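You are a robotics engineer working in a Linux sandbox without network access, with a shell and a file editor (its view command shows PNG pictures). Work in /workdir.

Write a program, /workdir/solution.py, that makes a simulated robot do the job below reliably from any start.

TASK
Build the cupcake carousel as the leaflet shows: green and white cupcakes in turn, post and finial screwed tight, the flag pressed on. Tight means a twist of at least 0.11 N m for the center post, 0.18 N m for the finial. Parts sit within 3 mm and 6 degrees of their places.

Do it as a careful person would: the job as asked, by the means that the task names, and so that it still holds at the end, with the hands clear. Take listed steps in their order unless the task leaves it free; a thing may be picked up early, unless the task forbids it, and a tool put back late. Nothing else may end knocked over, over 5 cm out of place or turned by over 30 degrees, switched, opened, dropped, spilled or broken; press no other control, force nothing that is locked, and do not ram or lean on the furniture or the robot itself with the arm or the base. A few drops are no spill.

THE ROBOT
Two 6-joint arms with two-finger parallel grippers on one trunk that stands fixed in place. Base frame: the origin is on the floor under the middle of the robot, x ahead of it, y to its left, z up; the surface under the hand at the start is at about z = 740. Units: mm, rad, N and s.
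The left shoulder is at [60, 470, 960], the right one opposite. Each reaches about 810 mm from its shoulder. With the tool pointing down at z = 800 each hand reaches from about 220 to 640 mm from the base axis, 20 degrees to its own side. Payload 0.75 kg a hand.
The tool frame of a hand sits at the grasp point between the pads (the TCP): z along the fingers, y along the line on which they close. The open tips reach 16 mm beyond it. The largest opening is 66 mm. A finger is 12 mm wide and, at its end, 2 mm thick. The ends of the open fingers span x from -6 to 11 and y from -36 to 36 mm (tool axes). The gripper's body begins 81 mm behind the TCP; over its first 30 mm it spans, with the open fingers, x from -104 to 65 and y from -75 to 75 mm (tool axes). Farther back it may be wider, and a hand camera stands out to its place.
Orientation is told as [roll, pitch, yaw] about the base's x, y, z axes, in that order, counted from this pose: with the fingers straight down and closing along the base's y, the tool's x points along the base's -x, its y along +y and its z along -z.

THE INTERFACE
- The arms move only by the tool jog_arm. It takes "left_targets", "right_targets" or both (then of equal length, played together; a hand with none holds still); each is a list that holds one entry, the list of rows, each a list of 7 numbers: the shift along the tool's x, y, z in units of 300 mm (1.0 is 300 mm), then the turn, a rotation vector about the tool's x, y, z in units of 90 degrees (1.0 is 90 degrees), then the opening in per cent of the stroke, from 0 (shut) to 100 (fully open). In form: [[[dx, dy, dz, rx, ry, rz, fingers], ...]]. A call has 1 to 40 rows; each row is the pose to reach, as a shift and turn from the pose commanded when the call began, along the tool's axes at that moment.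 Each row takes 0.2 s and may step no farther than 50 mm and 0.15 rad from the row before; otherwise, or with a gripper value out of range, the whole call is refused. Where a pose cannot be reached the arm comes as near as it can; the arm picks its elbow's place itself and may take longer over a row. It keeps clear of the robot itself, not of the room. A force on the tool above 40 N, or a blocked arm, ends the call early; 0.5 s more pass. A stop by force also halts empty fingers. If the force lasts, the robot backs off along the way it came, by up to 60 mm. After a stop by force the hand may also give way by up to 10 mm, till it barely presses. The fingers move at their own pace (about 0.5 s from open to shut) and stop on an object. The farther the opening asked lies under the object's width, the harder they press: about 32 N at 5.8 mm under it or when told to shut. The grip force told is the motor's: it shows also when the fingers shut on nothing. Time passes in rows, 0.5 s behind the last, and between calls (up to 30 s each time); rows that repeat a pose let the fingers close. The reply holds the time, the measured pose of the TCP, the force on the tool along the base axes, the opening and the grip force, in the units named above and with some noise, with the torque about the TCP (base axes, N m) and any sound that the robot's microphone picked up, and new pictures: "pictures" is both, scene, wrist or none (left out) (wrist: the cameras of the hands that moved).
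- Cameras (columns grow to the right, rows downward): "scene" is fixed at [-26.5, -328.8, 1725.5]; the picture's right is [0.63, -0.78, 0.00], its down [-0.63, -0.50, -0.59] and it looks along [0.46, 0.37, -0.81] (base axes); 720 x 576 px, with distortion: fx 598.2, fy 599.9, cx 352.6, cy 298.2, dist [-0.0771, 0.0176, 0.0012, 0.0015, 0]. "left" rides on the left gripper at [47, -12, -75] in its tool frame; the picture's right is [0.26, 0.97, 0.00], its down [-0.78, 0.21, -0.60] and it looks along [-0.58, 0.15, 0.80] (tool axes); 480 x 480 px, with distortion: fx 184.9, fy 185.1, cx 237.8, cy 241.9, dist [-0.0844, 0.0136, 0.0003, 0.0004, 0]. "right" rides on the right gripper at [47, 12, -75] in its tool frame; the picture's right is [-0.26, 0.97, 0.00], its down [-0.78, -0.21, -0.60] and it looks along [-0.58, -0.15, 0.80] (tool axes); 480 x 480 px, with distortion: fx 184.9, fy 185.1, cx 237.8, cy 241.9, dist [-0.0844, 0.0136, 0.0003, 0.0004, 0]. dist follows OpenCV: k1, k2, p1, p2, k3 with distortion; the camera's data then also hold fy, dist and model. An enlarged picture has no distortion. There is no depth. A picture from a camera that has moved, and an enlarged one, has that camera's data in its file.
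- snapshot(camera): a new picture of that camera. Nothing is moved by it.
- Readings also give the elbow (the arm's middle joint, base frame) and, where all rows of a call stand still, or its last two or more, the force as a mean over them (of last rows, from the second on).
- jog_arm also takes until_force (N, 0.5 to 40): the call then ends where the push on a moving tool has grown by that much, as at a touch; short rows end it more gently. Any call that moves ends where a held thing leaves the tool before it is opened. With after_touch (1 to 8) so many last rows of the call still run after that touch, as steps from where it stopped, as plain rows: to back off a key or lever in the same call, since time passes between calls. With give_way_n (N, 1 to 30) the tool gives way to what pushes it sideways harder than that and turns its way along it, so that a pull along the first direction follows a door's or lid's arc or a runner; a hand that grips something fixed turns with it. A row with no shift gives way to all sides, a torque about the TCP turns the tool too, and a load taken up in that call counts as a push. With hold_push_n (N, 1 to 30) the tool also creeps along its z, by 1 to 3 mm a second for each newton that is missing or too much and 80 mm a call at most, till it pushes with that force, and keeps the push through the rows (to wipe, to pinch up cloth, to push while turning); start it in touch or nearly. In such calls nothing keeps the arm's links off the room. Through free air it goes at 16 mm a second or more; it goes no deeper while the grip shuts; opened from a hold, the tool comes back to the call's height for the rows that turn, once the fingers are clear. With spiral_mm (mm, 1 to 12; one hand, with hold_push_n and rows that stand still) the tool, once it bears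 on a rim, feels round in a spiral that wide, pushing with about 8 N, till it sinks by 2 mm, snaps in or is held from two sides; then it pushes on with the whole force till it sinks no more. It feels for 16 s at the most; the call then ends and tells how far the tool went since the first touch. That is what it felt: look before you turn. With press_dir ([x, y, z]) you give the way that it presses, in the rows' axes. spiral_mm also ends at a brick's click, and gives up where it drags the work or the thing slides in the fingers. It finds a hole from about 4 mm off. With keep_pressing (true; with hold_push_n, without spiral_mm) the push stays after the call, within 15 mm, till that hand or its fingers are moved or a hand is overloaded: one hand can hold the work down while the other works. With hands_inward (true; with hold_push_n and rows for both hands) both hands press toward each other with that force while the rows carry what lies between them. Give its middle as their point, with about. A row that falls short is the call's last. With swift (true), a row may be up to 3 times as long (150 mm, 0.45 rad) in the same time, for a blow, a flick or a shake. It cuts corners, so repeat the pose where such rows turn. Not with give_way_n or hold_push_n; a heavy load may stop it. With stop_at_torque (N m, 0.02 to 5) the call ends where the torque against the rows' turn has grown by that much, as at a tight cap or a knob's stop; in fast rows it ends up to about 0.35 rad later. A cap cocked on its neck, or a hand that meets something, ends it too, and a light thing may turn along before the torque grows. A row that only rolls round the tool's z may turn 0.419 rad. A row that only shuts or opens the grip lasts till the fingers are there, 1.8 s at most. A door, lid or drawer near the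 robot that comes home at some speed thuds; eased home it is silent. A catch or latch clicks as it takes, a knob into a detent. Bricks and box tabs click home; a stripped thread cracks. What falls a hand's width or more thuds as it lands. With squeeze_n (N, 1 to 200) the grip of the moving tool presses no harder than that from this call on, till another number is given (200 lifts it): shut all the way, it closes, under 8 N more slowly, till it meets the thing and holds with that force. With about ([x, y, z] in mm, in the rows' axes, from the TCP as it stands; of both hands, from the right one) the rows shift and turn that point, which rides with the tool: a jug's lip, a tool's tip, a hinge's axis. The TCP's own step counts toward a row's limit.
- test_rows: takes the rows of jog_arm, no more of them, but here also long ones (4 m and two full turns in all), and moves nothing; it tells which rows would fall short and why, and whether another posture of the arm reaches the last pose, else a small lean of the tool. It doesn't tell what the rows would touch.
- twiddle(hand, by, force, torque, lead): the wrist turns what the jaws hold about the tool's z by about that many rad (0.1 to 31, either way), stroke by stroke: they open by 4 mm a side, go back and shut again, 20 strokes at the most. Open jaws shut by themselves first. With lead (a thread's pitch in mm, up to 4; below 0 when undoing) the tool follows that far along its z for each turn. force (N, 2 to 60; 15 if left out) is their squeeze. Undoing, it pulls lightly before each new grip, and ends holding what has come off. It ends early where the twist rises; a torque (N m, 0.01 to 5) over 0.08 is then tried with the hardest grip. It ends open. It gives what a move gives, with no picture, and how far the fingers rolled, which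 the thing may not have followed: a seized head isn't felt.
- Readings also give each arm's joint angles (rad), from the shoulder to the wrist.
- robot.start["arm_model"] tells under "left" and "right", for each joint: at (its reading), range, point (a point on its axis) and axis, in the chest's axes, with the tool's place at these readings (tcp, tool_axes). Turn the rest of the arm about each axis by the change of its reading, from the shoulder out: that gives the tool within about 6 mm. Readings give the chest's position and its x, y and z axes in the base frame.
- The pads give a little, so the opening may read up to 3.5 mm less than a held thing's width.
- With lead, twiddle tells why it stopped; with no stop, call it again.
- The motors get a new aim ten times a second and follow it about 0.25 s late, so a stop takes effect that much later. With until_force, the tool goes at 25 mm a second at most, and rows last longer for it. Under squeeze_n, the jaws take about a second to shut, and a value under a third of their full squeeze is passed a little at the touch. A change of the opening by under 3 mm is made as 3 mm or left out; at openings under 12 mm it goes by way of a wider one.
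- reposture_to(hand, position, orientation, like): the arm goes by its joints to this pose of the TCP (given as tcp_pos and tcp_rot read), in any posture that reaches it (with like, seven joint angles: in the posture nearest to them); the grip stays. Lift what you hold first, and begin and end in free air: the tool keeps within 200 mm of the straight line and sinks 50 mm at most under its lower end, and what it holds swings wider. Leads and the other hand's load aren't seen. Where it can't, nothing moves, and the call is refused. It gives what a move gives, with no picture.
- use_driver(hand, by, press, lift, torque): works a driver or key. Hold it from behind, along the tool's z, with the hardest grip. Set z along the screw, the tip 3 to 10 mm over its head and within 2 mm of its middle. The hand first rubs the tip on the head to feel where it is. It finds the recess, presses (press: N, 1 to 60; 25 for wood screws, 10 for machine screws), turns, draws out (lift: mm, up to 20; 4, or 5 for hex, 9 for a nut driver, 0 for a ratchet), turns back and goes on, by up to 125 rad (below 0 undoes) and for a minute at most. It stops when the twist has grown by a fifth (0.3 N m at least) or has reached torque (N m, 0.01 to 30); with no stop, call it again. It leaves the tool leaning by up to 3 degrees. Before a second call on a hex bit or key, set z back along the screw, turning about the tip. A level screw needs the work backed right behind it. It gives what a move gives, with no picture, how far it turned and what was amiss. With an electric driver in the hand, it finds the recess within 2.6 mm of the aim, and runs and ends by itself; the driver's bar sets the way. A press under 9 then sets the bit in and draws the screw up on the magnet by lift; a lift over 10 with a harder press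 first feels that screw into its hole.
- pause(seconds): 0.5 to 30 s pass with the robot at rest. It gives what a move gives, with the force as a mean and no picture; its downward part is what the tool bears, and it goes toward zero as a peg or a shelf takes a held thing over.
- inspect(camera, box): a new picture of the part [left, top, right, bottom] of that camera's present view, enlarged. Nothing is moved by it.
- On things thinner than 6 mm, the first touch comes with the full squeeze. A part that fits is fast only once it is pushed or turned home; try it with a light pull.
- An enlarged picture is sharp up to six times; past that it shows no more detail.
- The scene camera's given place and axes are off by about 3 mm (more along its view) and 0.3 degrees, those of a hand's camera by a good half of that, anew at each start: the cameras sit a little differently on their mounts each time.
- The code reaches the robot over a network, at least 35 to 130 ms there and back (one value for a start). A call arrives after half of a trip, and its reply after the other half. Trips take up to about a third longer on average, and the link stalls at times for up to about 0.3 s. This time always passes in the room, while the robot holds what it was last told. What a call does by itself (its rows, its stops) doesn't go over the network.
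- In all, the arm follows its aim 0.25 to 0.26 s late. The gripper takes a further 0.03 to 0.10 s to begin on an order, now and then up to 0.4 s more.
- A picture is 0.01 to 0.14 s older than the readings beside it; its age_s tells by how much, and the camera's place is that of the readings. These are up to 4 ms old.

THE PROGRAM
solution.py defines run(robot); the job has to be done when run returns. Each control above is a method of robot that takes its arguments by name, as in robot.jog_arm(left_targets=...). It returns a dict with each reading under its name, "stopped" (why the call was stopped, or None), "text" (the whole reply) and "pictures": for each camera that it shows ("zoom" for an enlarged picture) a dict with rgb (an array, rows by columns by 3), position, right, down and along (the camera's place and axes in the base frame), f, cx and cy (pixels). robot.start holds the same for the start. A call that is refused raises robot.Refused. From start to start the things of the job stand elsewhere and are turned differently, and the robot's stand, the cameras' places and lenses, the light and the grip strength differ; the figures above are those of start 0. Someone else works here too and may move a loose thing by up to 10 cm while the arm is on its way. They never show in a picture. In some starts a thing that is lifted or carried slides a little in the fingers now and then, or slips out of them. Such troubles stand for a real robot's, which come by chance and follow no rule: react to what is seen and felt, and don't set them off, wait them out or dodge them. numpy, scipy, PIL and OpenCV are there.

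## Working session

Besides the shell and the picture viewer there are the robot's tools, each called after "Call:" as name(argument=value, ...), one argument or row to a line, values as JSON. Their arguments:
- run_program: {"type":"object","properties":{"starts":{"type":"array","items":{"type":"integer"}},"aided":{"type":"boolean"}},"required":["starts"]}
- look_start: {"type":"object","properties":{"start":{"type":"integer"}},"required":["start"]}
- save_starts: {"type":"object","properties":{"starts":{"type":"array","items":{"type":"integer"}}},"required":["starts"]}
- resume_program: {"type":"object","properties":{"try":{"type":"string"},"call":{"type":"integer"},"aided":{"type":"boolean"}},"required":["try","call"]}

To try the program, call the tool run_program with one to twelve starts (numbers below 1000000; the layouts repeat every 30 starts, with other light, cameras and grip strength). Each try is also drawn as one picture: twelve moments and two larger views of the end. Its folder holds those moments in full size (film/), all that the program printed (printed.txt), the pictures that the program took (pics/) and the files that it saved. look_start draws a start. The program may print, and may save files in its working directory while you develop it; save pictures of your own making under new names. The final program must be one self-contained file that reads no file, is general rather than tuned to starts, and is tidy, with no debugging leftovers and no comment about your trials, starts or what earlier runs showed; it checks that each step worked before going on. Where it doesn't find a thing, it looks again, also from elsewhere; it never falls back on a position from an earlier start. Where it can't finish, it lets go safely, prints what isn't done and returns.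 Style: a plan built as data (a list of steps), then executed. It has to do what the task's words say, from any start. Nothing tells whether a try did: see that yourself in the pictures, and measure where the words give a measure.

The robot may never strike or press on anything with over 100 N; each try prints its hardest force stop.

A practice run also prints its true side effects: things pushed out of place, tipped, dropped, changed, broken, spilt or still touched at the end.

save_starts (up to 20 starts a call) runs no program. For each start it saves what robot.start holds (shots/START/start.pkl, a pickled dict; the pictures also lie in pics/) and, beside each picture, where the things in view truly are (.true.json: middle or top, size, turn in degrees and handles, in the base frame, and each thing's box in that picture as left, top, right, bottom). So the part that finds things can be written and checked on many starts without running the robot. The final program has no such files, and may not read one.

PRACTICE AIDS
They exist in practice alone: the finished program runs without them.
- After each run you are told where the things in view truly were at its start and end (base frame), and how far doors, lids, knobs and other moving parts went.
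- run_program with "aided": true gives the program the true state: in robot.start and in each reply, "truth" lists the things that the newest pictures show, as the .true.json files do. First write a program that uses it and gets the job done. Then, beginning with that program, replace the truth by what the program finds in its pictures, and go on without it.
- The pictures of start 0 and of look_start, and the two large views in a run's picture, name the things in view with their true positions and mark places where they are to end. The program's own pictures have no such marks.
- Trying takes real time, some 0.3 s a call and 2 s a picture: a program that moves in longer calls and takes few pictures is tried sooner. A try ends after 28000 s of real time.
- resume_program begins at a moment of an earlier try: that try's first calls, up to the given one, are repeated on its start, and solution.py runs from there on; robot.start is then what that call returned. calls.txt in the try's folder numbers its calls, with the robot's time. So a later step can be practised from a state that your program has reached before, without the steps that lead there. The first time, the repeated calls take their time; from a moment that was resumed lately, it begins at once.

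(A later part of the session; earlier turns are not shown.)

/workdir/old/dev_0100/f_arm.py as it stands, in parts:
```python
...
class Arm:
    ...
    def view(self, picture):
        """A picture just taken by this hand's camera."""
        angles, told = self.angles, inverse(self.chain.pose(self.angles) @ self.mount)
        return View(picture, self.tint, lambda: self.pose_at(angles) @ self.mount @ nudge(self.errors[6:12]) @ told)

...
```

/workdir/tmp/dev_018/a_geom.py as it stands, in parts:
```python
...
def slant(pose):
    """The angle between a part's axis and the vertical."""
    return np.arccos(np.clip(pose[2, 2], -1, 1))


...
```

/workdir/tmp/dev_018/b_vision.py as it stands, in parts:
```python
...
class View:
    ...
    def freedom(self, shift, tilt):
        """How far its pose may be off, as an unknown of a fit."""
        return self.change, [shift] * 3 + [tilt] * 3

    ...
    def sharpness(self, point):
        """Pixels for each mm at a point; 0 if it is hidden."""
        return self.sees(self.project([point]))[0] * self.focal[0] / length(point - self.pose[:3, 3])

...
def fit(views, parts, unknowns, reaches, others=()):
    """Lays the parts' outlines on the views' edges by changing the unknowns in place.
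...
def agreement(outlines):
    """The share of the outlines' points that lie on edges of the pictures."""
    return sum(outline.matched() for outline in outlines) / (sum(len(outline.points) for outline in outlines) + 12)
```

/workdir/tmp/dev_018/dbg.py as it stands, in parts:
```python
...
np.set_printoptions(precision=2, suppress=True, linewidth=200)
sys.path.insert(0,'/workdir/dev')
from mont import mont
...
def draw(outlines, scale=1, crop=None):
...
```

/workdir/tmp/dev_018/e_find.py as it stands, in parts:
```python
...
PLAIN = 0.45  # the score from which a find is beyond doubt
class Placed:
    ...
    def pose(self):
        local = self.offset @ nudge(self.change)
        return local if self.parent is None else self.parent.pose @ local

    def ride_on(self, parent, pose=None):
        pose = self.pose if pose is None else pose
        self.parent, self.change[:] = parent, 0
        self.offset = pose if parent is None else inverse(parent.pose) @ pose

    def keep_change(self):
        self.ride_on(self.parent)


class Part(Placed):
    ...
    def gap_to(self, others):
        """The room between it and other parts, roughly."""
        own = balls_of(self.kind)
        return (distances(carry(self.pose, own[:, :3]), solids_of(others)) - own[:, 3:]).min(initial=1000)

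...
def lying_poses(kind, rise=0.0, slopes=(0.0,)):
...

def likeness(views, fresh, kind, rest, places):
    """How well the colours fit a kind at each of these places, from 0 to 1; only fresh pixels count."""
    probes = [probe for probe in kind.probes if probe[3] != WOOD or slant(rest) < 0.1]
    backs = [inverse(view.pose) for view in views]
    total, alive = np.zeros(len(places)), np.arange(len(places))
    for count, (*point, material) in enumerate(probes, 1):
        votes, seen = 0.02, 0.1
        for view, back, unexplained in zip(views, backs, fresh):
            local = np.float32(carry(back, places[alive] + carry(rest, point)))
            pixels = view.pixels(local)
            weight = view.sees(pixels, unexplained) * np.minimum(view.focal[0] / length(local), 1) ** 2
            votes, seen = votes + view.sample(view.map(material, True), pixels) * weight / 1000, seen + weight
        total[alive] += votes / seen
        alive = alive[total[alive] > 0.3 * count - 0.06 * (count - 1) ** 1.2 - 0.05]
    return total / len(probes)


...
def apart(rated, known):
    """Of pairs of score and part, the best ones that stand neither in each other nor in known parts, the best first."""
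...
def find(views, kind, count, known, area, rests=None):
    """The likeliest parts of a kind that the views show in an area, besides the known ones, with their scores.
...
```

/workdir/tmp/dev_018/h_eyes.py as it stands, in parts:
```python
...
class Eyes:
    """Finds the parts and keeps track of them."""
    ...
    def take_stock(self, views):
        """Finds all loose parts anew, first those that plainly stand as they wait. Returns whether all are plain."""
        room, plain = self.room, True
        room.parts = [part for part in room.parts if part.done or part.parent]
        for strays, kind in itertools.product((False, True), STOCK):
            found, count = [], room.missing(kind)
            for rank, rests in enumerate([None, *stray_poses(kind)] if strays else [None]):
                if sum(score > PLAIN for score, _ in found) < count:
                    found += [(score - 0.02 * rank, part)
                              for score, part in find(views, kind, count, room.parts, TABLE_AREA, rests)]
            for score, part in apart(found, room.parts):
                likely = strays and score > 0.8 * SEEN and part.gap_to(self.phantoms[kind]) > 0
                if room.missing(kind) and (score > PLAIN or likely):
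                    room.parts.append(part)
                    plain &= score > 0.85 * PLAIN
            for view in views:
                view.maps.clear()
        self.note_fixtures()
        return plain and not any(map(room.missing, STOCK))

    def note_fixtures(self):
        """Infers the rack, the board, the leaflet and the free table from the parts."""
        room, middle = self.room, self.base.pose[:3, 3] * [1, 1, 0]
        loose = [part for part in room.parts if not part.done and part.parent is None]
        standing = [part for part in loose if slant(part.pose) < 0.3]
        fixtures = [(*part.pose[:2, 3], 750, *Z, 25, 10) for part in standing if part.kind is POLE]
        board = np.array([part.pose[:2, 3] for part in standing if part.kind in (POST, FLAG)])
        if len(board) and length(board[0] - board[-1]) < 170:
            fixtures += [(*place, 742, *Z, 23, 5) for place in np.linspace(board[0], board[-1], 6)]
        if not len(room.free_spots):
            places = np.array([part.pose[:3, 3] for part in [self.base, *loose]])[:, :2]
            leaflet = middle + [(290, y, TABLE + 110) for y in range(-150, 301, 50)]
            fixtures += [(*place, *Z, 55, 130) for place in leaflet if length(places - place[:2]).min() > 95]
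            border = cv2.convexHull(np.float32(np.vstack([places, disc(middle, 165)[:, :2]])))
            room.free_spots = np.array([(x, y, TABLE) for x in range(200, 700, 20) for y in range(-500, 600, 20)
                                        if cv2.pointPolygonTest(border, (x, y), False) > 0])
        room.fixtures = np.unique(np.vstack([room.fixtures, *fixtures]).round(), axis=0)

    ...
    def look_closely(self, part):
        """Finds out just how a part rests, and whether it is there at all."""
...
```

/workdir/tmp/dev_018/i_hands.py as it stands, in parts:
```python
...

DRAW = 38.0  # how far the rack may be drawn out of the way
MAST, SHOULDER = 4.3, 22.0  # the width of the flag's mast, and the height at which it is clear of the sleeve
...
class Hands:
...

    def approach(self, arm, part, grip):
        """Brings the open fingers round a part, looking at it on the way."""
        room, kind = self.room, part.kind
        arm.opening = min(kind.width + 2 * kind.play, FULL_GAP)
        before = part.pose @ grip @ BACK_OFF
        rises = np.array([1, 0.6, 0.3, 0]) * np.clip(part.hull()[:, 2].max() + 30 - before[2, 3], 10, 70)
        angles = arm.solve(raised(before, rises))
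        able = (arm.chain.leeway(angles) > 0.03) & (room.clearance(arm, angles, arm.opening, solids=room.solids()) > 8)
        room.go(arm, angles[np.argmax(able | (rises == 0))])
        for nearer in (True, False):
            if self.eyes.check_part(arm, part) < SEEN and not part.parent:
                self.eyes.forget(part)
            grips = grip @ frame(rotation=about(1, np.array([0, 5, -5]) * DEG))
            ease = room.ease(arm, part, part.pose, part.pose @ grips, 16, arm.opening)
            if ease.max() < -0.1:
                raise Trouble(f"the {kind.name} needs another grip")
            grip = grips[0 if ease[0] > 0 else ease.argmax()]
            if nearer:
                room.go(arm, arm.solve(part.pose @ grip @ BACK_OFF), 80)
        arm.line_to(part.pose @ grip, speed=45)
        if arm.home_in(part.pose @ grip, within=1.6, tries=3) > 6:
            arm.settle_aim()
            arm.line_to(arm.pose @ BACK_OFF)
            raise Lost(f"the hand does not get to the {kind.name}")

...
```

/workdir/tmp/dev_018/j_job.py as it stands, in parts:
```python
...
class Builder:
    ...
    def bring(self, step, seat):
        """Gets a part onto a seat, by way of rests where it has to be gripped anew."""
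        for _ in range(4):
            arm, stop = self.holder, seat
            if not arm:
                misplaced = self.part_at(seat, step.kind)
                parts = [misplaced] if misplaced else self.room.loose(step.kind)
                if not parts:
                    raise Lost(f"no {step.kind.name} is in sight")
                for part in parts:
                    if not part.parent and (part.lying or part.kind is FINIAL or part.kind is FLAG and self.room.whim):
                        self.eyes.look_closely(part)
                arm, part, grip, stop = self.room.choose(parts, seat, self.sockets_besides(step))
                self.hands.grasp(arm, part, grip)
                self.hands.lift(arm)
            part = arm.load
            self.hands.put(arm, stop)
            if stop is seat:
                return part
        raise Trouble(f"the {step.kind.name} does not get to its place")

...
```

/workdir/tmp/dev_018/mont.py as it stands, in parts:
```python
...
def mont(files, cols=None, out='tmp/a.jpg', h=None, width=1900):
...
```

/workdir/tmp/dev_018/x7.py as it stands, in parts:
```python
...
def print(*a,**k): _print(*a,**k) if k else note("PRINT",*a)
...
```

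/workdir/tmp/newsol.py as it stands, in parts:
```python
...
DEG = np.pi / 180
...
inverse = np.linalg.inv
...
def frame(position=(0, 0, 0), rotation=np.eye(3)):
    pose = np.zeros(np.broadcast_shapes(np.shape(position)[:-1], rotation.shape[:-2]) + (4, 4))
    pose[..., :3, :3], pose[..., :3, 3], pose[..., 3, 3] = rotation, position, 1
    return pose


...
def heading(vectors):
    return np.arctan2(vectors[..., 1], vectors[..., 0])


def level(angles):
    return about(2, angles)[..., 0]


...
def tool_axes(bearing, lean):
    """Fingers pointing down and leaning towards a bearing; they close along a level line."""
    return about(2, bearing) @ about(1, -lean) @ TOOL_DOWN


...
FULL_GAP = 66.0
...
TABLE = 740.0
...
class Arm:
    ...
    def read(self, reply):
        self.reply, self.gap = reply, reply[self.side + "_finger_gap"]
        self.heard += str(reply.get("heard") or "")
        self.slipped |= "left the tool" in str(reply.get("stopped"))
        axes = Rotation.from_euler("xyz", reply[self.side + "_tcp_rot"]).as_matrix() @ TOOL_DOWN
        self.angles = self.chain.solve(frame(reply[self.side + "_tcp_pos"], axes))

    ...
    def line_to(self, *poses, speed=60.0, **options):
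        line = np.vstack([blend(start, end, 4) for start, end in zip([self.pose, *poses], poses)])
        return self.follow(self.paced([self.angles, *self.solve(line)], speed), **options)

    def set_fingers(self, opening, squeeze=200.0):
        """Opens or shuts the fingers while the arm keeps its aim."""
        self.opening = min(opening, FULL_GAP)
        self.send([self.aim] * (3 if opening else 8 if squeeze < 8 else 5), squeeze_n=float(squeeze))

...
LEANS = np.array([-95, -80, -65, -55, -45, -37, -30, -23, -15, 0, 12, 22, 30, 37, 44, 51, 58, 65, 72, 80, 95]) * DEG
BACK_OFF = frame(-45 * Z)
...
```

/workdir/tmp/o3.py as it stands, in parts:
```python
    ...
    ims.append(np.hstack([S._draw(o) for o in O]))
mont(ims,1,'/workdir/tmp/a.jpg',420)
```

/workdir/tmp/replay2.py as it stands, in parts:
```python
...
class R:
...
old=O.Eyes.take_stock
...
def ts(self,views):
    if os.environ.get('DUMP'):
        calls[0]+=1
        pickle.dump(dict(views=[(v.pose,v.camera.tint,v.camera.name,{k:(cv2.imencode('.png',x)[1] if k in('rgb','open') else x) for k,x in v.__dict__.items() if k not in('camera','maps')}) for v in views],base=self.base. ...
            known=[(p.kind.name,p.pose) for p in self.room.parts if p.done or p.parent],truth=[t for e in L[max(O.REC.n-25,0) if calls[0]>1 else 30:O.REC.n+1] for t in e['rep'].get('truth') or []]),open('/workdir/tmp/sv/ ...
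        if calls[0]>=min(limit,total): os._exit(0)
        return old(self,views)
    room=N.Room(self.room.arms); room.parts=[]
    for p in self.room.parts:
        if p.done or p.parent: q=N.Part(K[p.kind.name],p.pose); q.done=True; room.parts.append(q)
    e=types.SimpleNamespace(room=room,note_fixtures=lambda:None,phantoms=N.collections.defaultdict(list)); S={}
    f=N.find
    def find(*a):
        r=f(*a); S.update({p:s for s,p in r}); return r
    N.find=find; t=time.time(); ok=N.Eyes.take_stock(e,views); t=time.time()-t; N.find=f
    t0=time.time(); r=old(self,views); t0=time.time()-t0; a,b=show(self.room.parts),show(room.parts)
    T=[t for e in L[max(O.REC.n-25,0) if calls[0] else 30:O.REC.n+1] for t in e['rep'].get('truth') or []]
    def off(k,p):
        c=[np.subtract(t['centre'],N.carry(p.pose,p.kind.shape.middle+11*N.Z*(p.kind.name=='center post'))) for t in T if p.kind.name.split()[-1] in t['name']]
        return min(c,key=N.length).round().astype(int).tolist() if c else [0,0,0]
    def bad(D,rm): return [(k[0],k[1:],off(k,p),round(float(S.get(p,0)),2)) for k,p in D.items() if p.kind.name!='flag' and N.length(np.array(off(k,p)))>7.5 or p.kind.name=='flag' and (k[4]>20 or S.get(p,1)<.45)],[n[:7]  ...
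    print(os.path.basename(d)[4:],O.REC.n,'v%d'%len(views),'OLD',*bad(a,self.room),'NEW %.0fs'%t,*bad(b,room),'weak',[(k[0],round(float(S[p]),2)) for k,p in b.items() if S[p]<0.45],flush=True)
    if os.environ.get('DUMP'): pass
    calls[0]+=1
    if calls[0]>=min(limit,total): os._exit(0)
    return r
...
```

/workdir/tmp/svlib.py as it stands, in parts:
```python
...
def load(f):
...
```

```bash
cd /workdir && python3 - <<'E'
def sub(f,a,b):
    t=open(f).read(); assert t.count(a)==1,(f,a,t.count(a)); open(f,'w').write(t.replace(a,b))
# --- long parts on the base
sub('dev/e_find.py','''def likeness(views''','''def perched_poses(kind):
    """The ways in which a long part may lie across the base's rings, or slope from them down to the table."""
    return np.vstack([lying_poses(kind, 28), lying_poses(kind, 22, np.array([25, -25]) / kind.shape.radius)])


def likeness(views''')
sub('dev/h_eyes.py','''            for score, part in apart(found, room.parts):
''','''            if strays and kind.slender and sum(score > PLAIN for score, _ in found) < count:
                found += self.find_perched(views, kind)
            for score, part in apart(found, room.parts):
''')
sub('dev/h_eyes.py','''    def note_fixtures(self):''','''    def find_perched(self, views, kind):
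        """The likeliest part of a kind that lies on the base, with its score."""
        middle, others = self.base.pose[:2, 3], [part for part in self.room.parts if part is not self.base]
        return find(views, kind, 1, others, (middle - 150, middle + 150), perched_poses(kind))

    def note_fixtures(self):''')
# --- short parts against the base
sub('dev/i_hands.py','''    def approach(self, arm, part, grip):
        """Brings the open fingers round a part, looking at it on the way."""
        room, kind = self.room, part.kind
        arm.opening = min(kind.width + 2 * kind.play, FULL_GAP)
''','''    def approach(self, arm, part, grip, width=None):
        """Brings the open fingers round a part, where it is so wide, looking at it on the way."""
        room, kind = self.room, part.kind
        arm.opening = min((width or kind.width) + 2 * kind.play, FULL_GAP)
''')
open('dev/i_hands.py','a').write('''
    def draw_clear(self, part):
        """Draws a short part that lies too near the base away from it, pinched lightly whichever way it lies."""
        room, base, plans = self.room, self.eyes.base, []
        if not part.lying or part.middle[2] > TABLE + 25 or part.gap_to([base]) > 15 + 10 * room.daring:
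            return
        inward, hull = heading(base.pose[:3, 3] - part.middle), part.hull() - part.middle
        for arm, aside in itertools.product(room.arms, np.array([0, -15, 15, -30, 30, -45, 45]) * DEG):
            across, pull = level(inward + aside + np.pi / 2), frame(-DRAW * level(inward + aside))
            low, high = np.sort(hull @ across)[[0, -1]]
            tools = frame(part.middle + across * (low + high) / 2, tool_axes(inward + aside, LEANS[11:18]))
            tools, opening = tools @ frame(-6 * Z), high - low + 2 * part.kind.play
            if opening < FULL_GAP:
                ease = np.minimum(*(room.ease(arm, part, shift @ part.pose, shift @ tools, 0.0, opening)
                                    for shift in (np.eye(4), pull)))
                plans.append((ease.max() * np.cos(aside), arm, tools[ease.argmax()], high - low, pull))
        worth, arm, tool, width, pull = max(plans, key=lambda plan: plan[0], default=[0] * 5)
        if worth > 0:
            self.approach(arm, part, inverse(part.pose) @ tool, width)
            arm.set_fingers(0, min(part.kind.squeeze, 5.0))
            try:
                arm.line_to(pull @ arm.pose, speed=20)
                part.ride_on(None, pull @ part.pose)
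            finally:
                arm.set_fingers(width + 2 * part.kind.play)
            arm.line_to(arm.pose @ BACK_OFF)
            self.eyes.look_closely(part)
''')
sub('dev/i_hands.py','DRAW = 38.0  # how far the rack may be drawn out of the way','DRAW = 38.0  # how far the rack or a part is drawn out of the way')
sub('dev/j_job.py','''                        self.eyes.look_closely(part)
''','''                        self.eyes.look_closely(part)
                        self.hands.draw_clear(part)
''')
E
cat dev/[a-w]_*.py > tmp/newsol.py; python3 -c "
import sys; sys.path.insert(0,'tmp'); import newsol as N
for k in N.STOCK: print(k.name,k.slender,k.shape.radius,k.shape.middle)
print(N.LEANS[11:18]/N.DEG)"
(timeout 500 python3 tmp/replay2.py runs/017_start126 3 > tmp/o126.txt 2>&1 &  timeout 500 python3 tmp/replay2.py runs/017_start132 3 > tmp/o132.txt 2>&1 & wait); cat tmp/o126.txt tmp/o132.txt; nproc
```

```text
canopy False 121.83142927893722 [ 0.          0.         28.64511263]
drum False 63.50307157601694 [ 0.          0.         60.00000083]
center post True 102.19257543147461 [ 0.         0.        81.4880908]
pole True 66.24139627591808 [ 0.          0.         66.00000061]
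green cupcake False 37.24590954805427 [ 0.          0.         22.30720316]
white cupcake False 37.24590954805427 [ 0.          0.         22.30720316]
flag True 45.282073338369244 [ 0.          0.         15.18687507]
finial False 28.08190651943218 [ 0.          0.         12.23104655]
[22. 30. 37. 44. 51. 58. 65.]
start126 61 v22 OLD [] [] NEW 14s [] [] weak []
crash
steps done 0 t 164.3
^^^^^^^^^^^^^
  File "/workdir/runs/017_start126/solution.py", line 1472, in survey
    if views and self.take_stock(views):
                 ~~~~~~~~~~~~~~~^^^^^^^
  File "/workdir/tmp/replay2.py", line 50, in ts
    N.find=find; t=time.time(); ok=N.Eyes.take_stock(e,views); t=time.time()-t; N.find=f
                                   ~~~~~~~~~~~~~~~~~^^^^^^^^^
  File "/workdir/tmp/newsol.py", line 1458, in take_stock
    found += self.find_perched(views, kind)
             ^^^^^^^^^^^^^^^^^
AttributeError: 'types.SimpleNamespace' object has no attribute 'find_perched'

[98 164s r65 c59] end

start132 61 v22 OLD [('canopy', (614, -288, 769, 0), [-6, 2, 5], 0.0), ('pole', (531, 355, 810, 0), [-9, 2, 0], 0.0), ('pole', (550, 320, 810, 0), [-9, 2, 0], 0.0), ('pole', (512, 390, 810, 0), [-9, 2, 0], 0.0), ('pole', (569, 285, 810, 0), [-9, 2, 0], 0.0), ('green c', (347, -38, 762, 0), [-7, 2, 4], 0.0), ('green c', (412, 225, 762, 0), [-8, 2, 4], 0.0), ('green c', (709, 332, 762, 0), [-9, 3, 4], 0.0), ('white c', (323, 258, 762, 0), [-8, 1, 4], 0.0), ('white c', (401, 531, 762, 0), [-9, 0, 4], 0.0), ('white c', (410, 414, 762, 0), [-9, 1, 4], 0.0), ('finial', (314, -411, 752, 83), [-10, -4, 2], 0.0)] [] NEW 26s [('canopy', (614, -288, 769, 0), [-6, 2, 5], 0.92), ('pole', (531, 355, 810, 0), [-9, 2, 0], 0.77), ('pole', (550, 320, 810, 0), [-9, 2, 0], 0.77), ('pole', (512, 390, 810, 0), [-9, 2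, 0], 0.73), ('pole', (569, 285, 810, 0), [-9, 2, 0], 0.72), ('green c', (347, -38, 762, 0), [-7, 2, 4], 0.84), ('green c', (412, 225, 762, 0), [-8, 2, 4], 0.83), ('green c', (709, 332, 762, 0), [-9, 3, 4], 0.82), ('white c', (323, 258, 762, 0), [-8, 1, 4], 0.65), ('white c', (401, 531, 762, 0), [-9, 0, 4], 0.64), ('white c', (410, 414, 762, 0), [-9, 1, 4], 0.62), ('finial', (314, -411, 752, 83), [-10, -4, 2], 0.54)] [] weak []
crash
steps done 0 t 175.4
^^^^^^^^^^^^^
  File "/workdir/runs/017_start132/solution.py", line 1472, in survey
    if views and self.take_stock(views):
                 ~~~~~~~~~~~~~~~^^^^^^^
  File "/workdir/tmp/replay2.py", line 50, in ts
    N.find=find; t=time.time(); ok=N.Eyes.take_stock(e,views); t=time.time()-t; N.find=f
                                   ~~~~~~~~~~~~~~~~~^^^^^^^^^
  File "/workdir/tmp/newsol.py", line 1458, in take_stock
    found += self.find_perched(views, kind)
             ^^^^^^^^^^^^^^^^^
AttributeError: 'types.SimpleNamespace' object has no attribute 'find_perched'

[99 175s r84 c75] end

2
```

```bash
cd /workdir && sed -i 's/if strays and kind.slender and sum/if strays and kind in (POST, DRUM, POLE) and sum/' dev/h_eyes.py && cat dev/[a-w]_*.py > tmp/newsol.py && python3 - <<'E'
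t=open('tmp/replay2.py').read()
t=t.replace("e=types.SimpleNamespace(room=room,note_fixtures=lambda:None,phantoms=N.collections.defaultdict(list)); S={}",
"e=N.Eyes.__new__(N.Eyes); e.room=room; e.note_fixtures=lambda:None; e.phantoms=N.collections.defaultdict(list); e.base=room.parts[0]; S={}\n    if not calls[0]: calls[0]+=1; return old(self,views)")
t=t.replace("'OLD',*bad(a,self.room),","'OLD',bad(a,self.room)[1],").replace("*bad(b,room),'weak'","bad(b,room)[1],[(k,off(k,p),round(float(S[p]),2)) for k,p in b.items() if k[4]>20],'weak'")
open('tmp/replay3.py','w').write(t)
E
(timeout 560 python3 tmp/replay3.py runs/017_start126 3 > tmp/o126.txt 2>&1 &  timeout 560 python3 tmp/replay3.py runs/017_start132 3 > tmp/o132.txt 2>&1 & wait); cat tmp/o126.txt tmp/o132.txt
```

```text
start126 98 v11 OLD ['center '] NEW 27s [] [(('center ', 452, 135, 774, 107), [-4, -3, 3], 0.72)] weak []
start126 123 v17 OLD ['center '] NEW 31s ['center '] [] weak []
start132 99 v11 OLD ['center '] NEW 23s [] [(('center ', 473, 100, 778, 98), [-8, 11, 2], 0.63)] weak []
start132 124 v17 OLD ['center '] NEW 32s ['center '] [] weak []
```

```bash
cd /workdir && ls tmp/sv | grep "017_1[23][26]"; cat tmp/bench.py; (DUMP=1 timeout 500 python3 tmp/replay2.py runs/017_start126 5 > tmp/o126.txt 2>&1 &  DUMP=1 timeout 500 python3 tmp/replay2.py runs/017_start132 5 > tmp/o132.txt 2>&1 & wait); ls tmp/sv | grep "017_1[23][26]"
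```

```text
from svlib import *
for f in sys.argv[1:]:
    V,known,T=load(f); t=time.process_time(); ok,room,S=stock(V,known); t=time.process_time()-t
    L=[p for p in room.parts if p not in known]; O={p:off(p,T) for p in L}
    med=np.median([O[p] for p in L if p.kind is not N.FLAG]+[np.zeros(3)],0)*[1,1,0]
    bad=[(p.kind.name[:7],*p.middle.round().astype(int).tolist(),int(N.slant(p.pose)/N.DEG),(O[p]-med).round().astype(int).tolist(),round(float(S[p]),2)) for p in L if (N.length(O[p]-med)>9 if p.kind is not N.FLAG else p.lying)]
    print(os.path.basename(f)[:-4],'v%d %.0fs'%(len(V),t),'OK' if ok else '--','BAD' if bad else '',*bad,*['MISS '+k.name[:7] for k in N.STOCK if room.missing(k)],*['weak %s %.2f'%(p.kind.name[:7],S[p]) for p in L if S[p]<.45],flush=True)
017_126_061.pkl
017_126_098.pkl
017_126_123.pkl
017_126_150.pkl
017_126_175.pkl
017_132_061.pkl
017_132_099.pkl
017_132_124.pkl
017_132_151.pkl
017_132_176.pkl
```

```bash
cd /workdir && cat tmp/svlib.py; cat > tmp/perch.py <<'E'
from svlib import *
for f in sys.argv[1:]:
    V,known,T=load(f); base=known[0]; tp=[t for t in T if t['name']=='center post'][-1]
    s=N.settle
    def settle(views,part,kn):
        a=part.middle.round(); sl=N.slant(part.pose)/N.DEG; m=s(views,part,kn); print('   try',a,int(sl),int(N.heading(part.pose[:3,2])/N.DEG),'->',part.middle.round(),int(N.slant(part.pose)/N.DEG),'%.2f'%m); return m
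    N.settle=settle; t=time.time()
    mid=base.pose[:2,3]; r=N.find(V,N.POST,1,[],(mid-150,mid+150),N.perched_poses(N.POST)); N.settle=s
    print(f,len(V),tp['centre'],tp['tilt'],'%.0fs'%(time.time()-t),[(round(float(sc),2),p.middle.round(),int(N.slant(p.pose)/N.DEG),round(float(p.gap_to([base])),1)) for sc,p in r],flush=True)
E
cd tmp; python3 perch.py sv/017_126_123.pkl sv/017_132_124.pkl sv/017_132_099.pkl
```

```text
import sys,os,pickle,numpy as np,cv2,types,importlib.util,time,collections
np.set_printoptions(precision=2,suppress=True,linewidth=200)
s=importlib.util.spec_from_file_location('new',os.environ.get('SOL','/workdir/tmp/newsol.py')); N=importlib.util.module_from_spec(s); sys.modules['new']=N; s.loader.exec_module(N)
K={k.name:k for k in [N.BASE,*N.STOCK]}
class Cam:
    def __init__(s,pose,tint,name): s.p,s.tint,s.name=pose,tint,name
    def pose_at(s,a): return s.p
def load(f):
    d=pickle.load(open(f,'rb')); V=[]
    for pose,tint,name,dd in d['views']:
        v=N.View.__new__(N.View); v.__dict__.update(dd); v.rgb=cv2.imdecode(dd['rgb'],1); v.open=cv2.imdecode(dd['open'],0); v.maps={}; v.change=np.zeros(6); v.camera=Cam(pose,tint,name); V.append(v)
    known=[]
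    for n,p in d['known']: q=N.Part(K[n],p); q.done=True; known.append(q)
    T={}
    for t in d['truth']: T[t['name'],*np.round(np.array(t['centre'])/8)]=t
    return V,known,list(T.values())
def stock(V,known):
    room=N.Room([]); room.parts=list(known); S={}; f=N.find
    e=N.Eyes.__new__(N.Eyes); e.room=room; e.note_fixtures=lambda:None; e.phantoms=collections.defaultdict(list); e.base=known[0]
    def find(*a):
        r=f(*a); S.update({p:s for s,p in r}); return r
    N.find=find; ok=e.take_stock(V); N.find=f
    return ok,room,S
def off(p,T):
    c=[np.subtract(t['centre'],N.carry(p.pose,p.kind.shape.middle+11*N.Z*(p.kind.name=='center post'))) for t in T if p.kind.name.split()[-1] in t['name']]
    return min(c,key=N.length) if c else np.zeros(3)
   try [453. 135. 772.] 104 109 -> [455. 141. 766.] 107 0.77
   try [453. 135. 772.] 75 -66 -> [456. 139. 765.] 79 0.56
   try [448. 150. 772.] 75 -66 -> [449. 150. 767.] 78 0.52
   try [448. 150. 772.] 104 107 -> [452. 150. 764.] 109 0.61
   try [463. 125. 772.] 104 110 -> [460. 129. 768.] 105 0.56
   try [463. 125. 772.] 75 -70 -> [456. 129. 773.] 73 0.61
   try [518. 115. 772.] 104 150 -> [519. 119. 770.] 105 0.16
   try [518. 115. 772.] 75 -30 -> [516. 117. 774.] 74 0.13
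   try [443. 110. 772.] 104 86 -> [443. 113. 770.] 105 0.17
   try [443. 110. 772.] 75 -89 -> [443. 112. 771.] 76 0.18
   try [493. 140. 772.] 75 165 -> [483. 137. 781.] 70 0.21
   try [493. 140. 778.] 90 -24 -> [490. 145. 776.] 91 0.22
   try [518. 105. 772.] 75 -173 -> [516. 101. 782.] 68 0.22
   try [518. 105. 772.] 104 0 -> [520. 105. 774.] 102 0.17
sv/017_126_123.pkl 17 [445.0, 142.0, 773.0] 107 3s [(0.75, array([455., 141., 766.]), 107, -7.4)]
   try [477.  98. 772.] 104 83 -> [474.  99. 774.] 101 0.74
   try [477.  98. 772.] 75 -96 -> [476. 103. 768.] 77 0.73
   try [472. 113. 778.] 90 -94 -> [475. 114. 778.] 89 0.68
   try [472. 113. 772.] 75 86 -> [479. 128. 763.] 84 0.67
   try [482. 138. 772.] 75 -96 -> [479. 141. 765.] 79 0.57
   try [482. 138. 772.] 104 82 -> [478. 135. 771.] 103 0.72
   try [477.  83. 772.] 104 82 -> [474.  89. 770.] 104 0.67
   try [477.  83. 772.] 75 -97 -> [475.  92. 770.] 75 0.74
   try [467.  63. 778.] 90 86 -> [467.  45. 787.] 82 0.52
   try [467.  63. 772.] 104 -90 -> [474.  62. 760.] 111 0.51
   try [477. 153. 772.] 75 -97 -> [478. 142. 773.] 74 0.60
   try [477. 153. 772.] 104 82 -> [479. 146. 769.] 105 0.74
   try [482. 123. 772.] 75 -96 -> [478. 127. 766.] 78 0.67
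   try [482. 123. 772.] 104 83 -> [476. 120. 773.] 102 0.70
sv/017_132_124.pkl 17 [467.0, 121.0, 778.0] 90 3s [(0.73, array([474.,  99., 774.]), 101, -9.7)]
   try [482. 133. 772.] 75 -96 -> [476. 122. 772.] 78 0.60
   try [482. 133. 772.] 104 83 -> [476. 129. 775.] 100 0.61
   try [477.  98. 772.] 104 83 -> [473. 100. 778.] 98 0.68
   try [477.  98. 772.] 75 -97 -> [475. 100. 771.] 77 0.63
   try [482. 118. 772.] 75 -97 -> [476. 117. 772.] 76 0.58
   try [482. 118. 772.] 104 83 -> [474. 113. 778.] 100 0.66
   try [477.  83. 772.] 104 83 -> [472.  84. 778.] 99 0.63
   try [477.  83. 772.] 75 -97 -> [474.  91. 772.] 76 0.65
   try [467.  63. 778.] 90 85 -> [470.  60. 778.] 90 0.53
   try [467.  63. 772.] 104 -92 -> [471.  58. 775.] 100 0.48
   try [482. 148. 772.] 75 -96 -> [479. 140. 767.] 79 0.52
   try [482. 148. 772.] 104 82 -> [478. 141. 769.] 103 0.58
   try [477. 163. 772.] 75 -96 -> [479. 154. 769.] 78 0.45
   try [477. 163. 772.] 104 82 -> [480. 156. 765.] 106 0.54
sv/017_132_099.pkl 11 [467.0, 121.0, 778.0] 90 2s [(0.63, array([473., 100., 778.]), 98, -4.5)]
```

```bash
cd /workdir && sed -n 1,400p dev/b_vision.py
```

```text
# ---------------------------------------------------------------- pictures and outlines

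BRASS, WHITE, PALE, GREEN, STEEL, HOLE, CAKE, DARK, ORANGE, WOOD, MIRROR, NOTHING = range(12)


class Shape:
    """Turned pieces (x, y, material, [(radius, height), ...]) and marks drawn on them, true to so many mm."""

    def __init__(self, pieces, marks=np.zeros((0, 10)), roughness=0.25):
        faces, rims = [], []
        for x, y, material, profile in pieces:
            profile = np.array(profile, float)
            steps = np.diff(profile, axis=0)
            normals = unit(np.c_[steps[:, 1], -steps[:, 0]])
            for (r0, z0), (r1, z1) in zip(profile, profile[1:]):
                faces.append((x, y, r0, z0, r1, z1 + 0.01 * (z1 == z0), material))
            for k in range(1, len(profile) - 1):
                rims.append((x, y, *profile[k], *normals[k - 1], *normals[k], material))
        self.faces, self.rims, self.marks, self.roughness = np.array(faces), np.array(rims), marks, roughness
        r0, z0, r1, z1 = self.faces.T[2:6]
        self.middle = Z * np.average((z0 + z1) / 2, weights=(z1 - z0) * (r0 * r0 + r0 * r1 + r1 * r1))
        self.radius, self.wide = np.hypot(r0.max(), np.abs(z0 - self.middle[2]).max()), r0.max() > 50

    def cast(self, eye, rays):
        """Distance and material of the first surface along each unit ray."""
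        x, y, r0, z0, r1, z1, material = self.faces.T
        slope = (r1 - r0) / (z1 - z0)
        ex, ey, er = eye[0] - x, eye[1] - y, r0 + slope * (eye[2] - z0)
        dx, dy, dz = rays.T[:, :, None]
        a = dx * dx + dy * dy - (slope * dz) ** 2
        b = dx * ex + dy * ey - slope * dz * er
        square = b * b - a * (ex * ex + ey * ey - er * er)
        root = np.sqrt(np.maximum(square, 0))
        nearest = np.full(a.shape, np.inf)
        for distance in ((-b - root) / a, (-b + root) / a):
            z = eye[2] + distance * dz
            hit = (square > 0) & (distance > 0) & ((z - z0) * (z - z1) <= 0)
            nearest = np.where(hit, np.minimum(nearest, distance), nearest)
        distance = nearest.min(1)
        return distance, np.where(np.isfinite(distance), material[nearest.argmin(1)], NOTHING)

    def outline(self, eye, spacing):
        """Rows of point, tangent, outward direction and material along the silhouette, so many rad apart."""
        def spread(table, spans, middles, least):
            counts = np.clip(np.round(spans / (spacing * length(middles - eye))), least, 150).astype(int)
            owner = np.repeat(np.arange(len(table)), counts)
            return table[owner].T, (np.arange(len(owner)) - (np.cumsum(counts) - counts)[owner] + 0.5) / counts[owner]

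        walls = self.faces[self.faces[:, 5] > self.faces[:, 3]]
        (x, y, r0, z0, r1, z1, material), share = spread(walls, length(walls[:, 4:6] - walls[:, 2:4]),
                                                         walls[:, [0, 1, 3]], 0)
        axis = np.c_[x, y, z0]
        cosine = (r0 + (eye[2] - z0) * (r1 - r0) / (z1 - z0)) / length((eye - axis)[:, :2])
        rows = [self.marks[::max(1, int(spacing * length(eye)))]]
        for side in (-1, 1):
            out = level(heading(eye - axis) + side * np.arccos(np.clip(cosine, -1, 1)))
            up = out * (r1 - r0)[:, None] + np.outer(z1 - z0, Z)
            normal = out * (z1 - z0)[:, None] - np.outer(r1 - r0, Z)
            rows.append(np.c_[axis + out * r0[:, None] + up * share[:, None], unit(up), unit(normal),
                              material][np.abs(cosine) < 1])
        (x, y, r, z, out0, up0, out1, up1, material), share = spread(self.rims, 2 * np.pi * self.rims[:, 2],
                                                                     self.rims[:, [0, 1, 3]], 8)
        out = level(2 * np.pi * share)
        points = np.c_[x, y, z] + out * r[:, None]
        below, above = out * out0[:, None] + np.outer(up0, Z), out * out1[:, None] + np.outer(up1, Z)
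        seen = ((eye - points) * below).sum(1) * ((eye - points) * above).sum(1) < 0
        rows = np.vstack(rows + [np.c_[points, np.cross(Z, out), unit(below + above), material][seen]])
        return rows[rows[:, 9] != MIRROR]


def ramp(values, low, high):
    return np.clip((values - low) / (high - low), 0, 1)


class View:
    """A picture, its camera model, and maps of how much each pixel looks like a material."""

    def __init__(self, picture, camera):
        self.camera, self.angles, self.change = camera, camera.arm.angles if camera.arm else None, np.zeros(6)
        self.focal = np.array([picture["f"], picture.get("fy", picture["f"])])
        self.centre = np.array([picture["cx"], picture["cy"]])
        self.distortion = np.array(picture.get("dist", np.zeros(5)), float)
        self.size = np.array(picture["rgb"].shape[1::-1])
        self.rgb = cv2.GaussianBlur(np.uint8(picture["rgb"]), (0, 0), 0.8)
        self.open = np.pad(np.ones(self.size[::-1] - 8, np.uint8), 4)
        self.maps, self.screens = {}, []

    @property
    def pose(self):
        return self.camera.pose_at(self.angles) @ nudge(self.change)

    def freedom(self, shift, tilt):
        """How far its pose may be off, as an unknown of a fit."""
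        return self.change, [shift] * 3 + [tilt] * 3

    def map(self, material, absolute=False):
        """In thousandths: a map that falls across a material's edge or, if absolute, is 1 on it and else 0."""
        if (material, absolute) not in self.maps:
            red, green, blue = cv2.split(np.log(self.rgb / np.float32(self.camera.tint) + 4))
            warm, leafy, yellow = red - blue, green - red, green - blue
            hue = np.abs(warm) + np.abs(leafy)
            falling = {
                BRASS: lambda: np.minimum(warm, 1.8) + 0.5 * np.minimum(leafy + 0.3, 0),
                WHITE: lambda: 0.7 * blue - 0.6 * hue,
                PALE: lambda: 0.7 * blue - 0.6 * hue - 1.2 * np.maximum(hue - 0.5, 0),
                GREEN: lambda: 1.2 * np.clip(leafy, -0.1, 0.9),
                STEEL: lambda: -np.abs(warm),
                HOLE: lambda: -0.7 * green,
                CAKE: lambda: 0.6 * green + yellow,
                DARK: lambda: -0.7 * green,
                ORANGE: lambda: 0.5 * warm - leafy,
            }
            showing = {
                BRASS: lambda: ramp(yellow, 0.45, 0.75) * ramp(leafy, 0.15, 0) * ramp(leafy, -0.9, -0.65),
                WHITE: lambda: ramp(hue, 0.45, 0.25) * ramp(green, 4.4, 4.8),
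                GREEN: lambda: ramp(leafy, 0.2, 0.5),
                ORANGE: lambda: ramp(leafy, -0.45, -0.7) * ramp(warm, 0.9, 1.3),
                WOOD: lambda: ramp(warm, 0.2, 0.35) * ramp(leafy, -0.05, -0.15) * ramp(yellow, 0.7, 0.5),
            }
            self.maps[material, absolute] = np.int16(1000 * (showing if absolute else falling)[material]())
        return self.maps[material, absolute]

    def pixels(self, points):
        """Pixels of points given in the camera's own axes."""
        flat = np.clip(points[..., :2] / np.maximum(points[..., 2:], 1.0), -9, 9)
        if self.distortion.any():
            k1, k2, p1, p2, _ = self.distortion
            x, y = flat[..., 0], flat[..., 1]
            r2 = x * x + y * y
            gain = 1 + k1 * r2 + k2 * r2 * r2
            flat = np.stack([x * gain + 2 * p1 * x * y + p2 * (r2 + 2 * x * x),
                             y * gain + p1 * (r2 + 2 * y * y) + 2 * p2 * x * y], -1)
        return flat * self.focal + self.centre

    def project(self, points):
        return self.pixels(carry(inverse(self.pose), points))

    def sharpness(self, point):
        """Pixels for each mm at a point; 0 if it is hidden."""
        return self.sees(self.project([point]))[0] * self.focal[0] / length(point - self.pose[:3, 3])

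    def mask(self, body, image=None):
        """Leaves out the pixels in which the hull of these points shows."""
        local = carry(inverse(self.pose), body)
        local = local[local[:, 2] > 6]
        if len(local) > 2:
            flat = local[:, :2] / local[:, 2:]
            flat /= np.maximum(length(flat) / 4, 1)[:, None]
            hull = cv2.convexHull(np.float32(flat))[:, 0]
            border = np.linspace(hull, np.roll(hull, -1, 0), 6, axis=1).reshape(-1, 2)
            outline = np.int32(self.pixels(100 * np.c_[border, np.ones(len(border))]))
            cv2.fillPoly(self.open if image is None else image, [outline], 0)

    def screen(self, body):
        """Notes that the hull of these points hides what lies behind it."""
        self.mask(body)
        self.screens.append(ConvexHull(carry(inverse(self.pose), body)).equations)

    def shows(self, points):
        """Whether points, given in the camera's own axes, are in the picture and behind no screen."""
        pixels = self.pixels(points)
        shown = (points[:, 2] > 8) & ((pixels > 4) & (pixels < self.size - 4)).all(1)
        doubtful = np.flatnonzero(shown & ~self.sees(pixels))
        for planes in self.screens if len(doubtful) else ():
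            rates = points[doubtful] @ planes[:, :3].T
            crossings = -planes[:, 3] / rates
            shown[doubtful] &= np.where(rates < 0, crossings, 0).max(1) > np.where(rates > 0, crossings, 1).min(1)
        return shown

    def sees(self, pixels, image=None):
        column, row = np.clip(pixels, 0, self.size - 1).astype(int).T
        return (self.open if image is None else image)[row, column].T > 0

    @staticmethod
    def sample(image, pixels):
        count = pixels.size // 2
        grid = np.resize(np.float32(pixels), (count // 1000 + 1, 1000, 2))
        values = cv2.remap(image, grid, None, cv2.INTER_LINEAR, borderMode=cv2.BORDER_REPLICATE)
        return np.float32(values.reshape(-1, *image.shape[2:])[:count].reshape(pixels.shape[:-1] + image.shape[2:]))


class Outline:
    """The edges that a shape should show in a view, and where the picture has them."""

    def __init__(self, view, shape, pose, others=()):
        self.view = view
        eye = inverse(pose)[:3, 3]
        rows = shape.outline(eye, (6 if shape.wide else 4) / view.focal[0])
        rows = rows[view.shows(carry(pose, rows[:, :3]))]
        rays = rows[:, :3] - eye
        across = unit(np.cross(rays, rows[:, 3:6]))
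        facing = (across * rows[:, 6:9]).sum(1)
        across *= np.sign(facing)[:, None]
        scale, keep = view.focal[0] / length(rays), np.abs(facing) > 0.25
        for gap in (1.0, 3.5):
            beside = unit(rays + across * (gap / scale)[:, None]) @ pose[:3, :3].T
            for other, other_pose in [(shape, pose), *others]:
                middle = carry(other_pose, other.middle)
                near = np.flatnonzero(keep & (length(np.cross(beside, middle)) < other.radius))
                if len(near):
                    back = inverse(other_pose)
                    depth, material = other.cast(back[:3, 3], beside[near] @ back[:3, :3].T)
                    keep[near] = ((material != rows[near, 9])
                                  & (depth > length(rays[near]) - 3 * gap / scale[near] - 1.5))
        self.points, self.material, self.scale = rows[keep, :3], rows[keep, 9].astype(int), scale[keep]
        self.pixels = view.pixels(carry(pose, self.points))
        motion = np.stack([view.pixels(carry(pose, self.points + 0.01 * axis)) - self.pixels for axis in (X, Y, Z)], 1)
        self.normals = unit(np.einsum("na,nab->nb", rows[keep, 3:6], motion))[:, ::-1] * [1, -1]
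        self.normals *= np.sign(np.einsum("na,nab,nb->n", across[keep], motion, self.normals))[:, None]
        gradient = np.einsum("nab,nb->na", motion, self.normals) / 0.01
        self.jacobian = np.c_[gradient, np.cross(self.points, gradient)]
        self.noise = np.hypot(0.7, shape.roughness * self.scale)
        self.misses = self.weight = np.zeros(len(self.points))
        self.reach = 3

    def search(self, millimetres):
        """Looks for each edge that near to where it should be."""
        if not len(self.points):
            return
        view = self.view
        self.reach = reach = int(np.clip(millimetres * np.median(self.scale), 3, 40))
        offsets = np.arange(-reach - 4, reach + 5.0)
        lines = self.pixels[:, None] + offsets[:, None] * self.normals[:, None]
        strips = np.array([lines + side * self.normals[:, None, ::-1] * [1, -1] for side in (-1.5, 0, 1.5)])
        looks = np.zeros(strips.shape[1:3])
        for material in np.unique(self.material):
            own = self.material == material
            looks[own] = view.sample(view.map(material), strips[:, own]).mean(0) / 1000
        inside = (looks[:, 2:-6] + looks[:, 3:-5]) / 2
        drop = inside - (looks[:, 5:-3] + looks[:, 6:-2]) / 2
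        drop = np.where(self.material[:, None] == PALE, np.maximum(drop, -0.7 * drop) * ramp(inside, 2.0, 2.4), drop)
        best = (np.minimum(drop, 0.4 + 0.3 * drop) * np.exp(-0.5 * (offsets[4:-4] / (reach + 1.0)) ** 2)).argmax(1)
        rows = np.arange(len(best))
        near = view.sample(view.rgb, strips[:, rows[:, None], best[:, None] + np.arange(1, 8)]).mean(0)
        outer, contrast = near[:, -1] / view.camera.tint, (near[:, 0] - near[:, -1]) / view.camera.tint
        share = (((near / view.camera.tint - outer[:, None]) * contrast[:, None]).sum(2)
                 / ((contrast ** 2).sum(1)[:, None] + 1))
        self.misses = -offsets[best + 4] - np.clip(np.clip(share, 0, 1).sum(1) - 3.5, -1.5, 1.5)
        on_robot = (outer.max(1) < 62) & (outer.max(1) + 6 < 1.3 * (outer.min(1) + 6)) & view.sees(self.pixels)
        self.weight = ramp(drop[rows, best], 0.08, 0.28) * ~on_robot

    def matched(self):
        return float((self.weight * (np.abs(self.misses) < 2 * self.noise)).sum())

    def best_slide(self, reach):
        """The shift in the picture, of so many pixels at most, that fits the edges best."""
        step = max(1.0, reach / 14)
        grid = np.arange(-reach, reach + 0.1, step)
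        slides = np.array(list(itertools.product(grid, grid)))
        total = -1e-3 * length(slides)
        for material in np.unique(self.material):
            own = np.flatnonzero(self.material == material)
            looks = cv2.GaussianBlur(self.view.map(material), (0, 0), 0.6 * step)
            pixels, gap = self.pixels[own] + slides[:, None], (1.5 + 0.6 * step) * self.normals[own]
            drop = self.view.sample(looks, pixels - gap) - self.view.sample(looks, pixels + gap)
            total += np.clip(drop / 1000, -0.3, 0.5).sum(1)
        return slides[total.argmax()]


def fit(views, parts, unknowns, reaches, others=()):
    """Lays the parts' outlines on the views' edges by changing the unknowns in place.

    An unknown is a vector that the poses depend on, with its likely size. The outlines are searched within each
    reach (mm) in turn. Returns them, by view and part.
    """
    sizes = np.concatenate([size for _, size in unknowns]).astype(float)
    free = np.flatnonzero(sizes)
    values = np.concatenate([vector for vector, _ in unknowns])

    def poses_at(values, things):
        for (vector, _), piece in zip(unknowns, np.split(values, np.cumsum([len(v) for v, _ in unknowns]))):
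            vector[:] = piece
        return (inverse([view.pose for view in views])[:, None]
                @ np.array([thing.pose @ thing.squash for thing in things]))

    def effect(index):
        step = back @ poses_at(values + 1e-3 * sizes * (np.arange(len(sizes)) == index), parts)
        return 1e3 * step[..., [0, 1, 2, 2, 0, 1], [3, 3, 3, 1, 2, 0]]

    back = inverse(poses_at(values, parts))
    effects = np.stack([effect(index) for index in free], -1)
    things = list(parts) + [other for other in others if other not in parts]
    for reach in reaches:
        outlines = np.empty((len(views), len(parts)), object)
        for row, poses in enumerate(poses_at(values, things)):
            placed = [(thing.kind.shape, pose) for thing, pose in zip(things, poses)]
            for column in range(len(parts)):
                outline = outlines[row, column] = Outline(views[row], *placed[column],
                                                          placed[:column] + placed[column + 1:])
                outline.search(reach)
        for strictness in (1, 2, 4):
            curvature, slope, jacobians = np.eye(len(free)), values[free] / sizes[free], []
            for outline, effect_on in zip(outlines.flat, effects.reshape(-1, 6, len(free))):
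                tolerance = np.maximum(outline.reach / strictness, 1.2 * outline.noise)
                weight = outline.weight / (1 + (outline.misses / tolerance) ** 2) ** 2
                weight /= np.maximum(outline.noise, outline.reach / 4) ** 2 * (1 + outline.weight.sum() / 40)
                jacobians.append(outline.jacobian @ effect_on)
                curvature += (jacobians[-1].T * weight) @ jacobians[-1]
                slope += (jacobians[-1].T * weight) @ outline.misses
            step = -np.linalg.solve(curvature, slope)
            values[free] += step * sizes[free]
            for outline, jacobian in zip(outlines.flat, jacobians):
                outline.misses = outline.misses + jacobian @ step
    poses_at(values, parts)
    return outlines


def agreement(outlines):
    """The share of the outlines' points that lie on edges of the pictures."""
    return sum(outline.matched() for outline in outlines) / (sum(len(outline.points) for outline in outlines) + 12)
```

```bash
cd /workdir/tmp && cat > perch2.py <<'E'
from svlib import *
sys.path.insert(0,'/workdir/dev')
from dbg import draw,mont
ims=[]
for f in sys.argv[1:]:
    V,known,T=load(f); base=known[0]; tp=[t for t in T if t['name']=='center post'][-1]
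    def settle(views,part,kn):
        sharpest = sorted(views, key=lambda view: -view.sharpness(part.middle * [1, 1, 0] + N.TABLE * N.Z))[:6]
        a=part.middle.round(); sl=N.slant(part.pose)/N.DEG
        for _ in range(2):
            O=N.fit(sharpest,[part],[part.freedom(8,4,0.15)],(7,3,2),kn)[:,0]; part.keep_change()
        m=N.agreement(O); part.O=O
        print('   try',a,int(sl),int(N.heading(part.pose[:3,2])/N.DEG),'->',part.middle.round(),int(N.slant(part.pose)/N.DEG),'%.2f'%m); return m
    N.settle=settle; t=time.time()
    mid=base.pose[:2,3]; r=N.find(V,N.POST,1,[],(mid-150,mid+150),N.perched_poses(N.POST))
    print(f,len(V),tp['centre'],tp['tilt'],'%.0fs'%(time.time()-t),[(round(float(sc),2),p.middle.round(),int(N.slant(p.pose)/N.DEG),round(float(p.gap_to([base])),1)) for sc,p in r],flush=True)
    ims+=[draw([o],3,15) for o in r[0][1].O if len(o.pixels)]
mont(ims,6,out='/workdir/tmp/a.jpg',h=320)
E
python3 perch2.py sv/017_126_123.pkl sv/017_132_124.pkl sv/017_132_099.pkl
```

```text
   try [453. 135. 772.] 104 109 -> [457. 145. 760.] 106 0.77
   try [453. 135. 772.] 75 -65 -> [460. 147. 754.] 81 0.57
   try [448. 150. 772.] 75 -70 -> [455. 149. 760.] 72 0.61
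   try [448. 150. 772.] 104 106 -> [456. 157. 752.] 111 0.77
   try [463. 125. 772.] 104 114 -> [463. 122. 769.] 98 0.51
   try [463. 125. 772.] 75 -70 -> [460. 138. 761.] 73 0.61
   try [518. 115. 772.] 104 140 -> [519. 129. 755.] 116 0.20
   try [518. 115. 772.] 75 -39 -> [512. 108. 787.] 64 0.16
   try [443. 110. 772.] 104 86 -> [443. 109. 767.] 105 0.19
   try [443. 110. 772.] 75 -89 -> [443. 112. 769.] 77 0.17
   try [493. 140. 772.] 75 168 -> [483. 133. 784.] 67 0.22
   try [493. 140. 778.] 90 -17 -> [493. 150. 769.] 100 0.24
   try [518. 105. 772.] 75 -173 -> [518. 104. 778.] 68 0.22
   try [518. 105. 772.] 104 0 -> [520. 105. 773.] 102 0.17
sv/017_126_123.pkl 17 [445.0, 142.0, 773.0] 107 4s [(0.75, array([457., 145., 760.]), 106, -11.6)]
   try [477.  98. 772.] 104 83 -> [476. 109. 768.] 97 0.74
   try [477.  98. 772.] 75 -96 -> [478. 113. 761.] 79 0.70
   try [472. 113. 778.] 90 -94 -> [478. 127. 764.] 90 0.70
   try [472. 113. 772.] 75 85 -> [480. 130. 755.] 89 0.85
   try [482. 138. 772.] 75 -95 -> [482. 147. 753.] 84 0.64
   try [482. 138. 772.] 104 83 -> [481. 143. 759.] 100 0.76
   try [477.  83. 772.] 104 84 -> [473.  80. 774.] 93 0.65
   try [477.  83. 772.] 75 -97 -> [476.  98. 765.] 76 0.74
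   try [467.  63. 778.] 90 87 -> [469.  52. 779.] 80 0.51
   try [467.  63. 772.] 104 -92 -> [473.  70. 767.] 101 0.57
   try [477. 153. 772.] 75 -96 -> [483. 156. 754.] 77 0.59
   try [477. 153. 772.] 104 83 -> [482. 151. 756.] 102 0.73
   try [482. 123. 772.] 75 -96 -> [480. 135. 758.] 79 0.69
   try [482. 123. 772.] 104 84 -> [479. 132. 763.] 96 0.78
sv/017_132_124.pkl 17 [467.0, 121.0, 778.0] 90 3s [(0.83, array([480., 130., 755.]), 89, -15.7)]
   try [482. 133. 772.] 75 -95 -> [476. 124. 776.] 82 0.57
   try [482. 133. 772.] 104 84 -> [476. 123. 773.] 96 0.69
   try [477.  98. 772.] 104 84 -> [473. 104. 779.] 94 0.72
   try [477.  98. 772.] 75 -95 -> [473.  99. 777.] 85 0.67
   try [482. 118. 772.] 75 -96 -> [475. 115. 774.] 80 0.58
   try [482. 118. 772.] 104 84 -> [474. 109. 778.] 92 0.74
   try [477.  83. 772.] 104 85 -> [472.  82. 777.] 90 0.61
   try [477.  83. 772.] 75 -96 -> [473.  93. 777.] 80 0.66
   try [467.  63. 778.] 90 85 -> [470.  61. 778.] 91 0.54
   try [467.  63. 772.] 104 -93 -> [471.  61. 776.] 96 0.53
   try [482. 148. 772.] 75 -96 -> [479. 142. 766.] 79 0.49
   try [482. 148. 772.] 104 85 -> [478. 144. 773.] 93 0.51
   try [477. 163. 772.] 75 -96 -> [479. 154. 770.] 79 0.45
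   try [477. 163. 772.] 104 84 -> [480. 161. 770.] 97 0.48
sv/017_132_099.pkl 11 [467.0, 121.0, 778.0] 90 3s [(0.69, array([474., 109., 778.]), 92, -0.9)]
```

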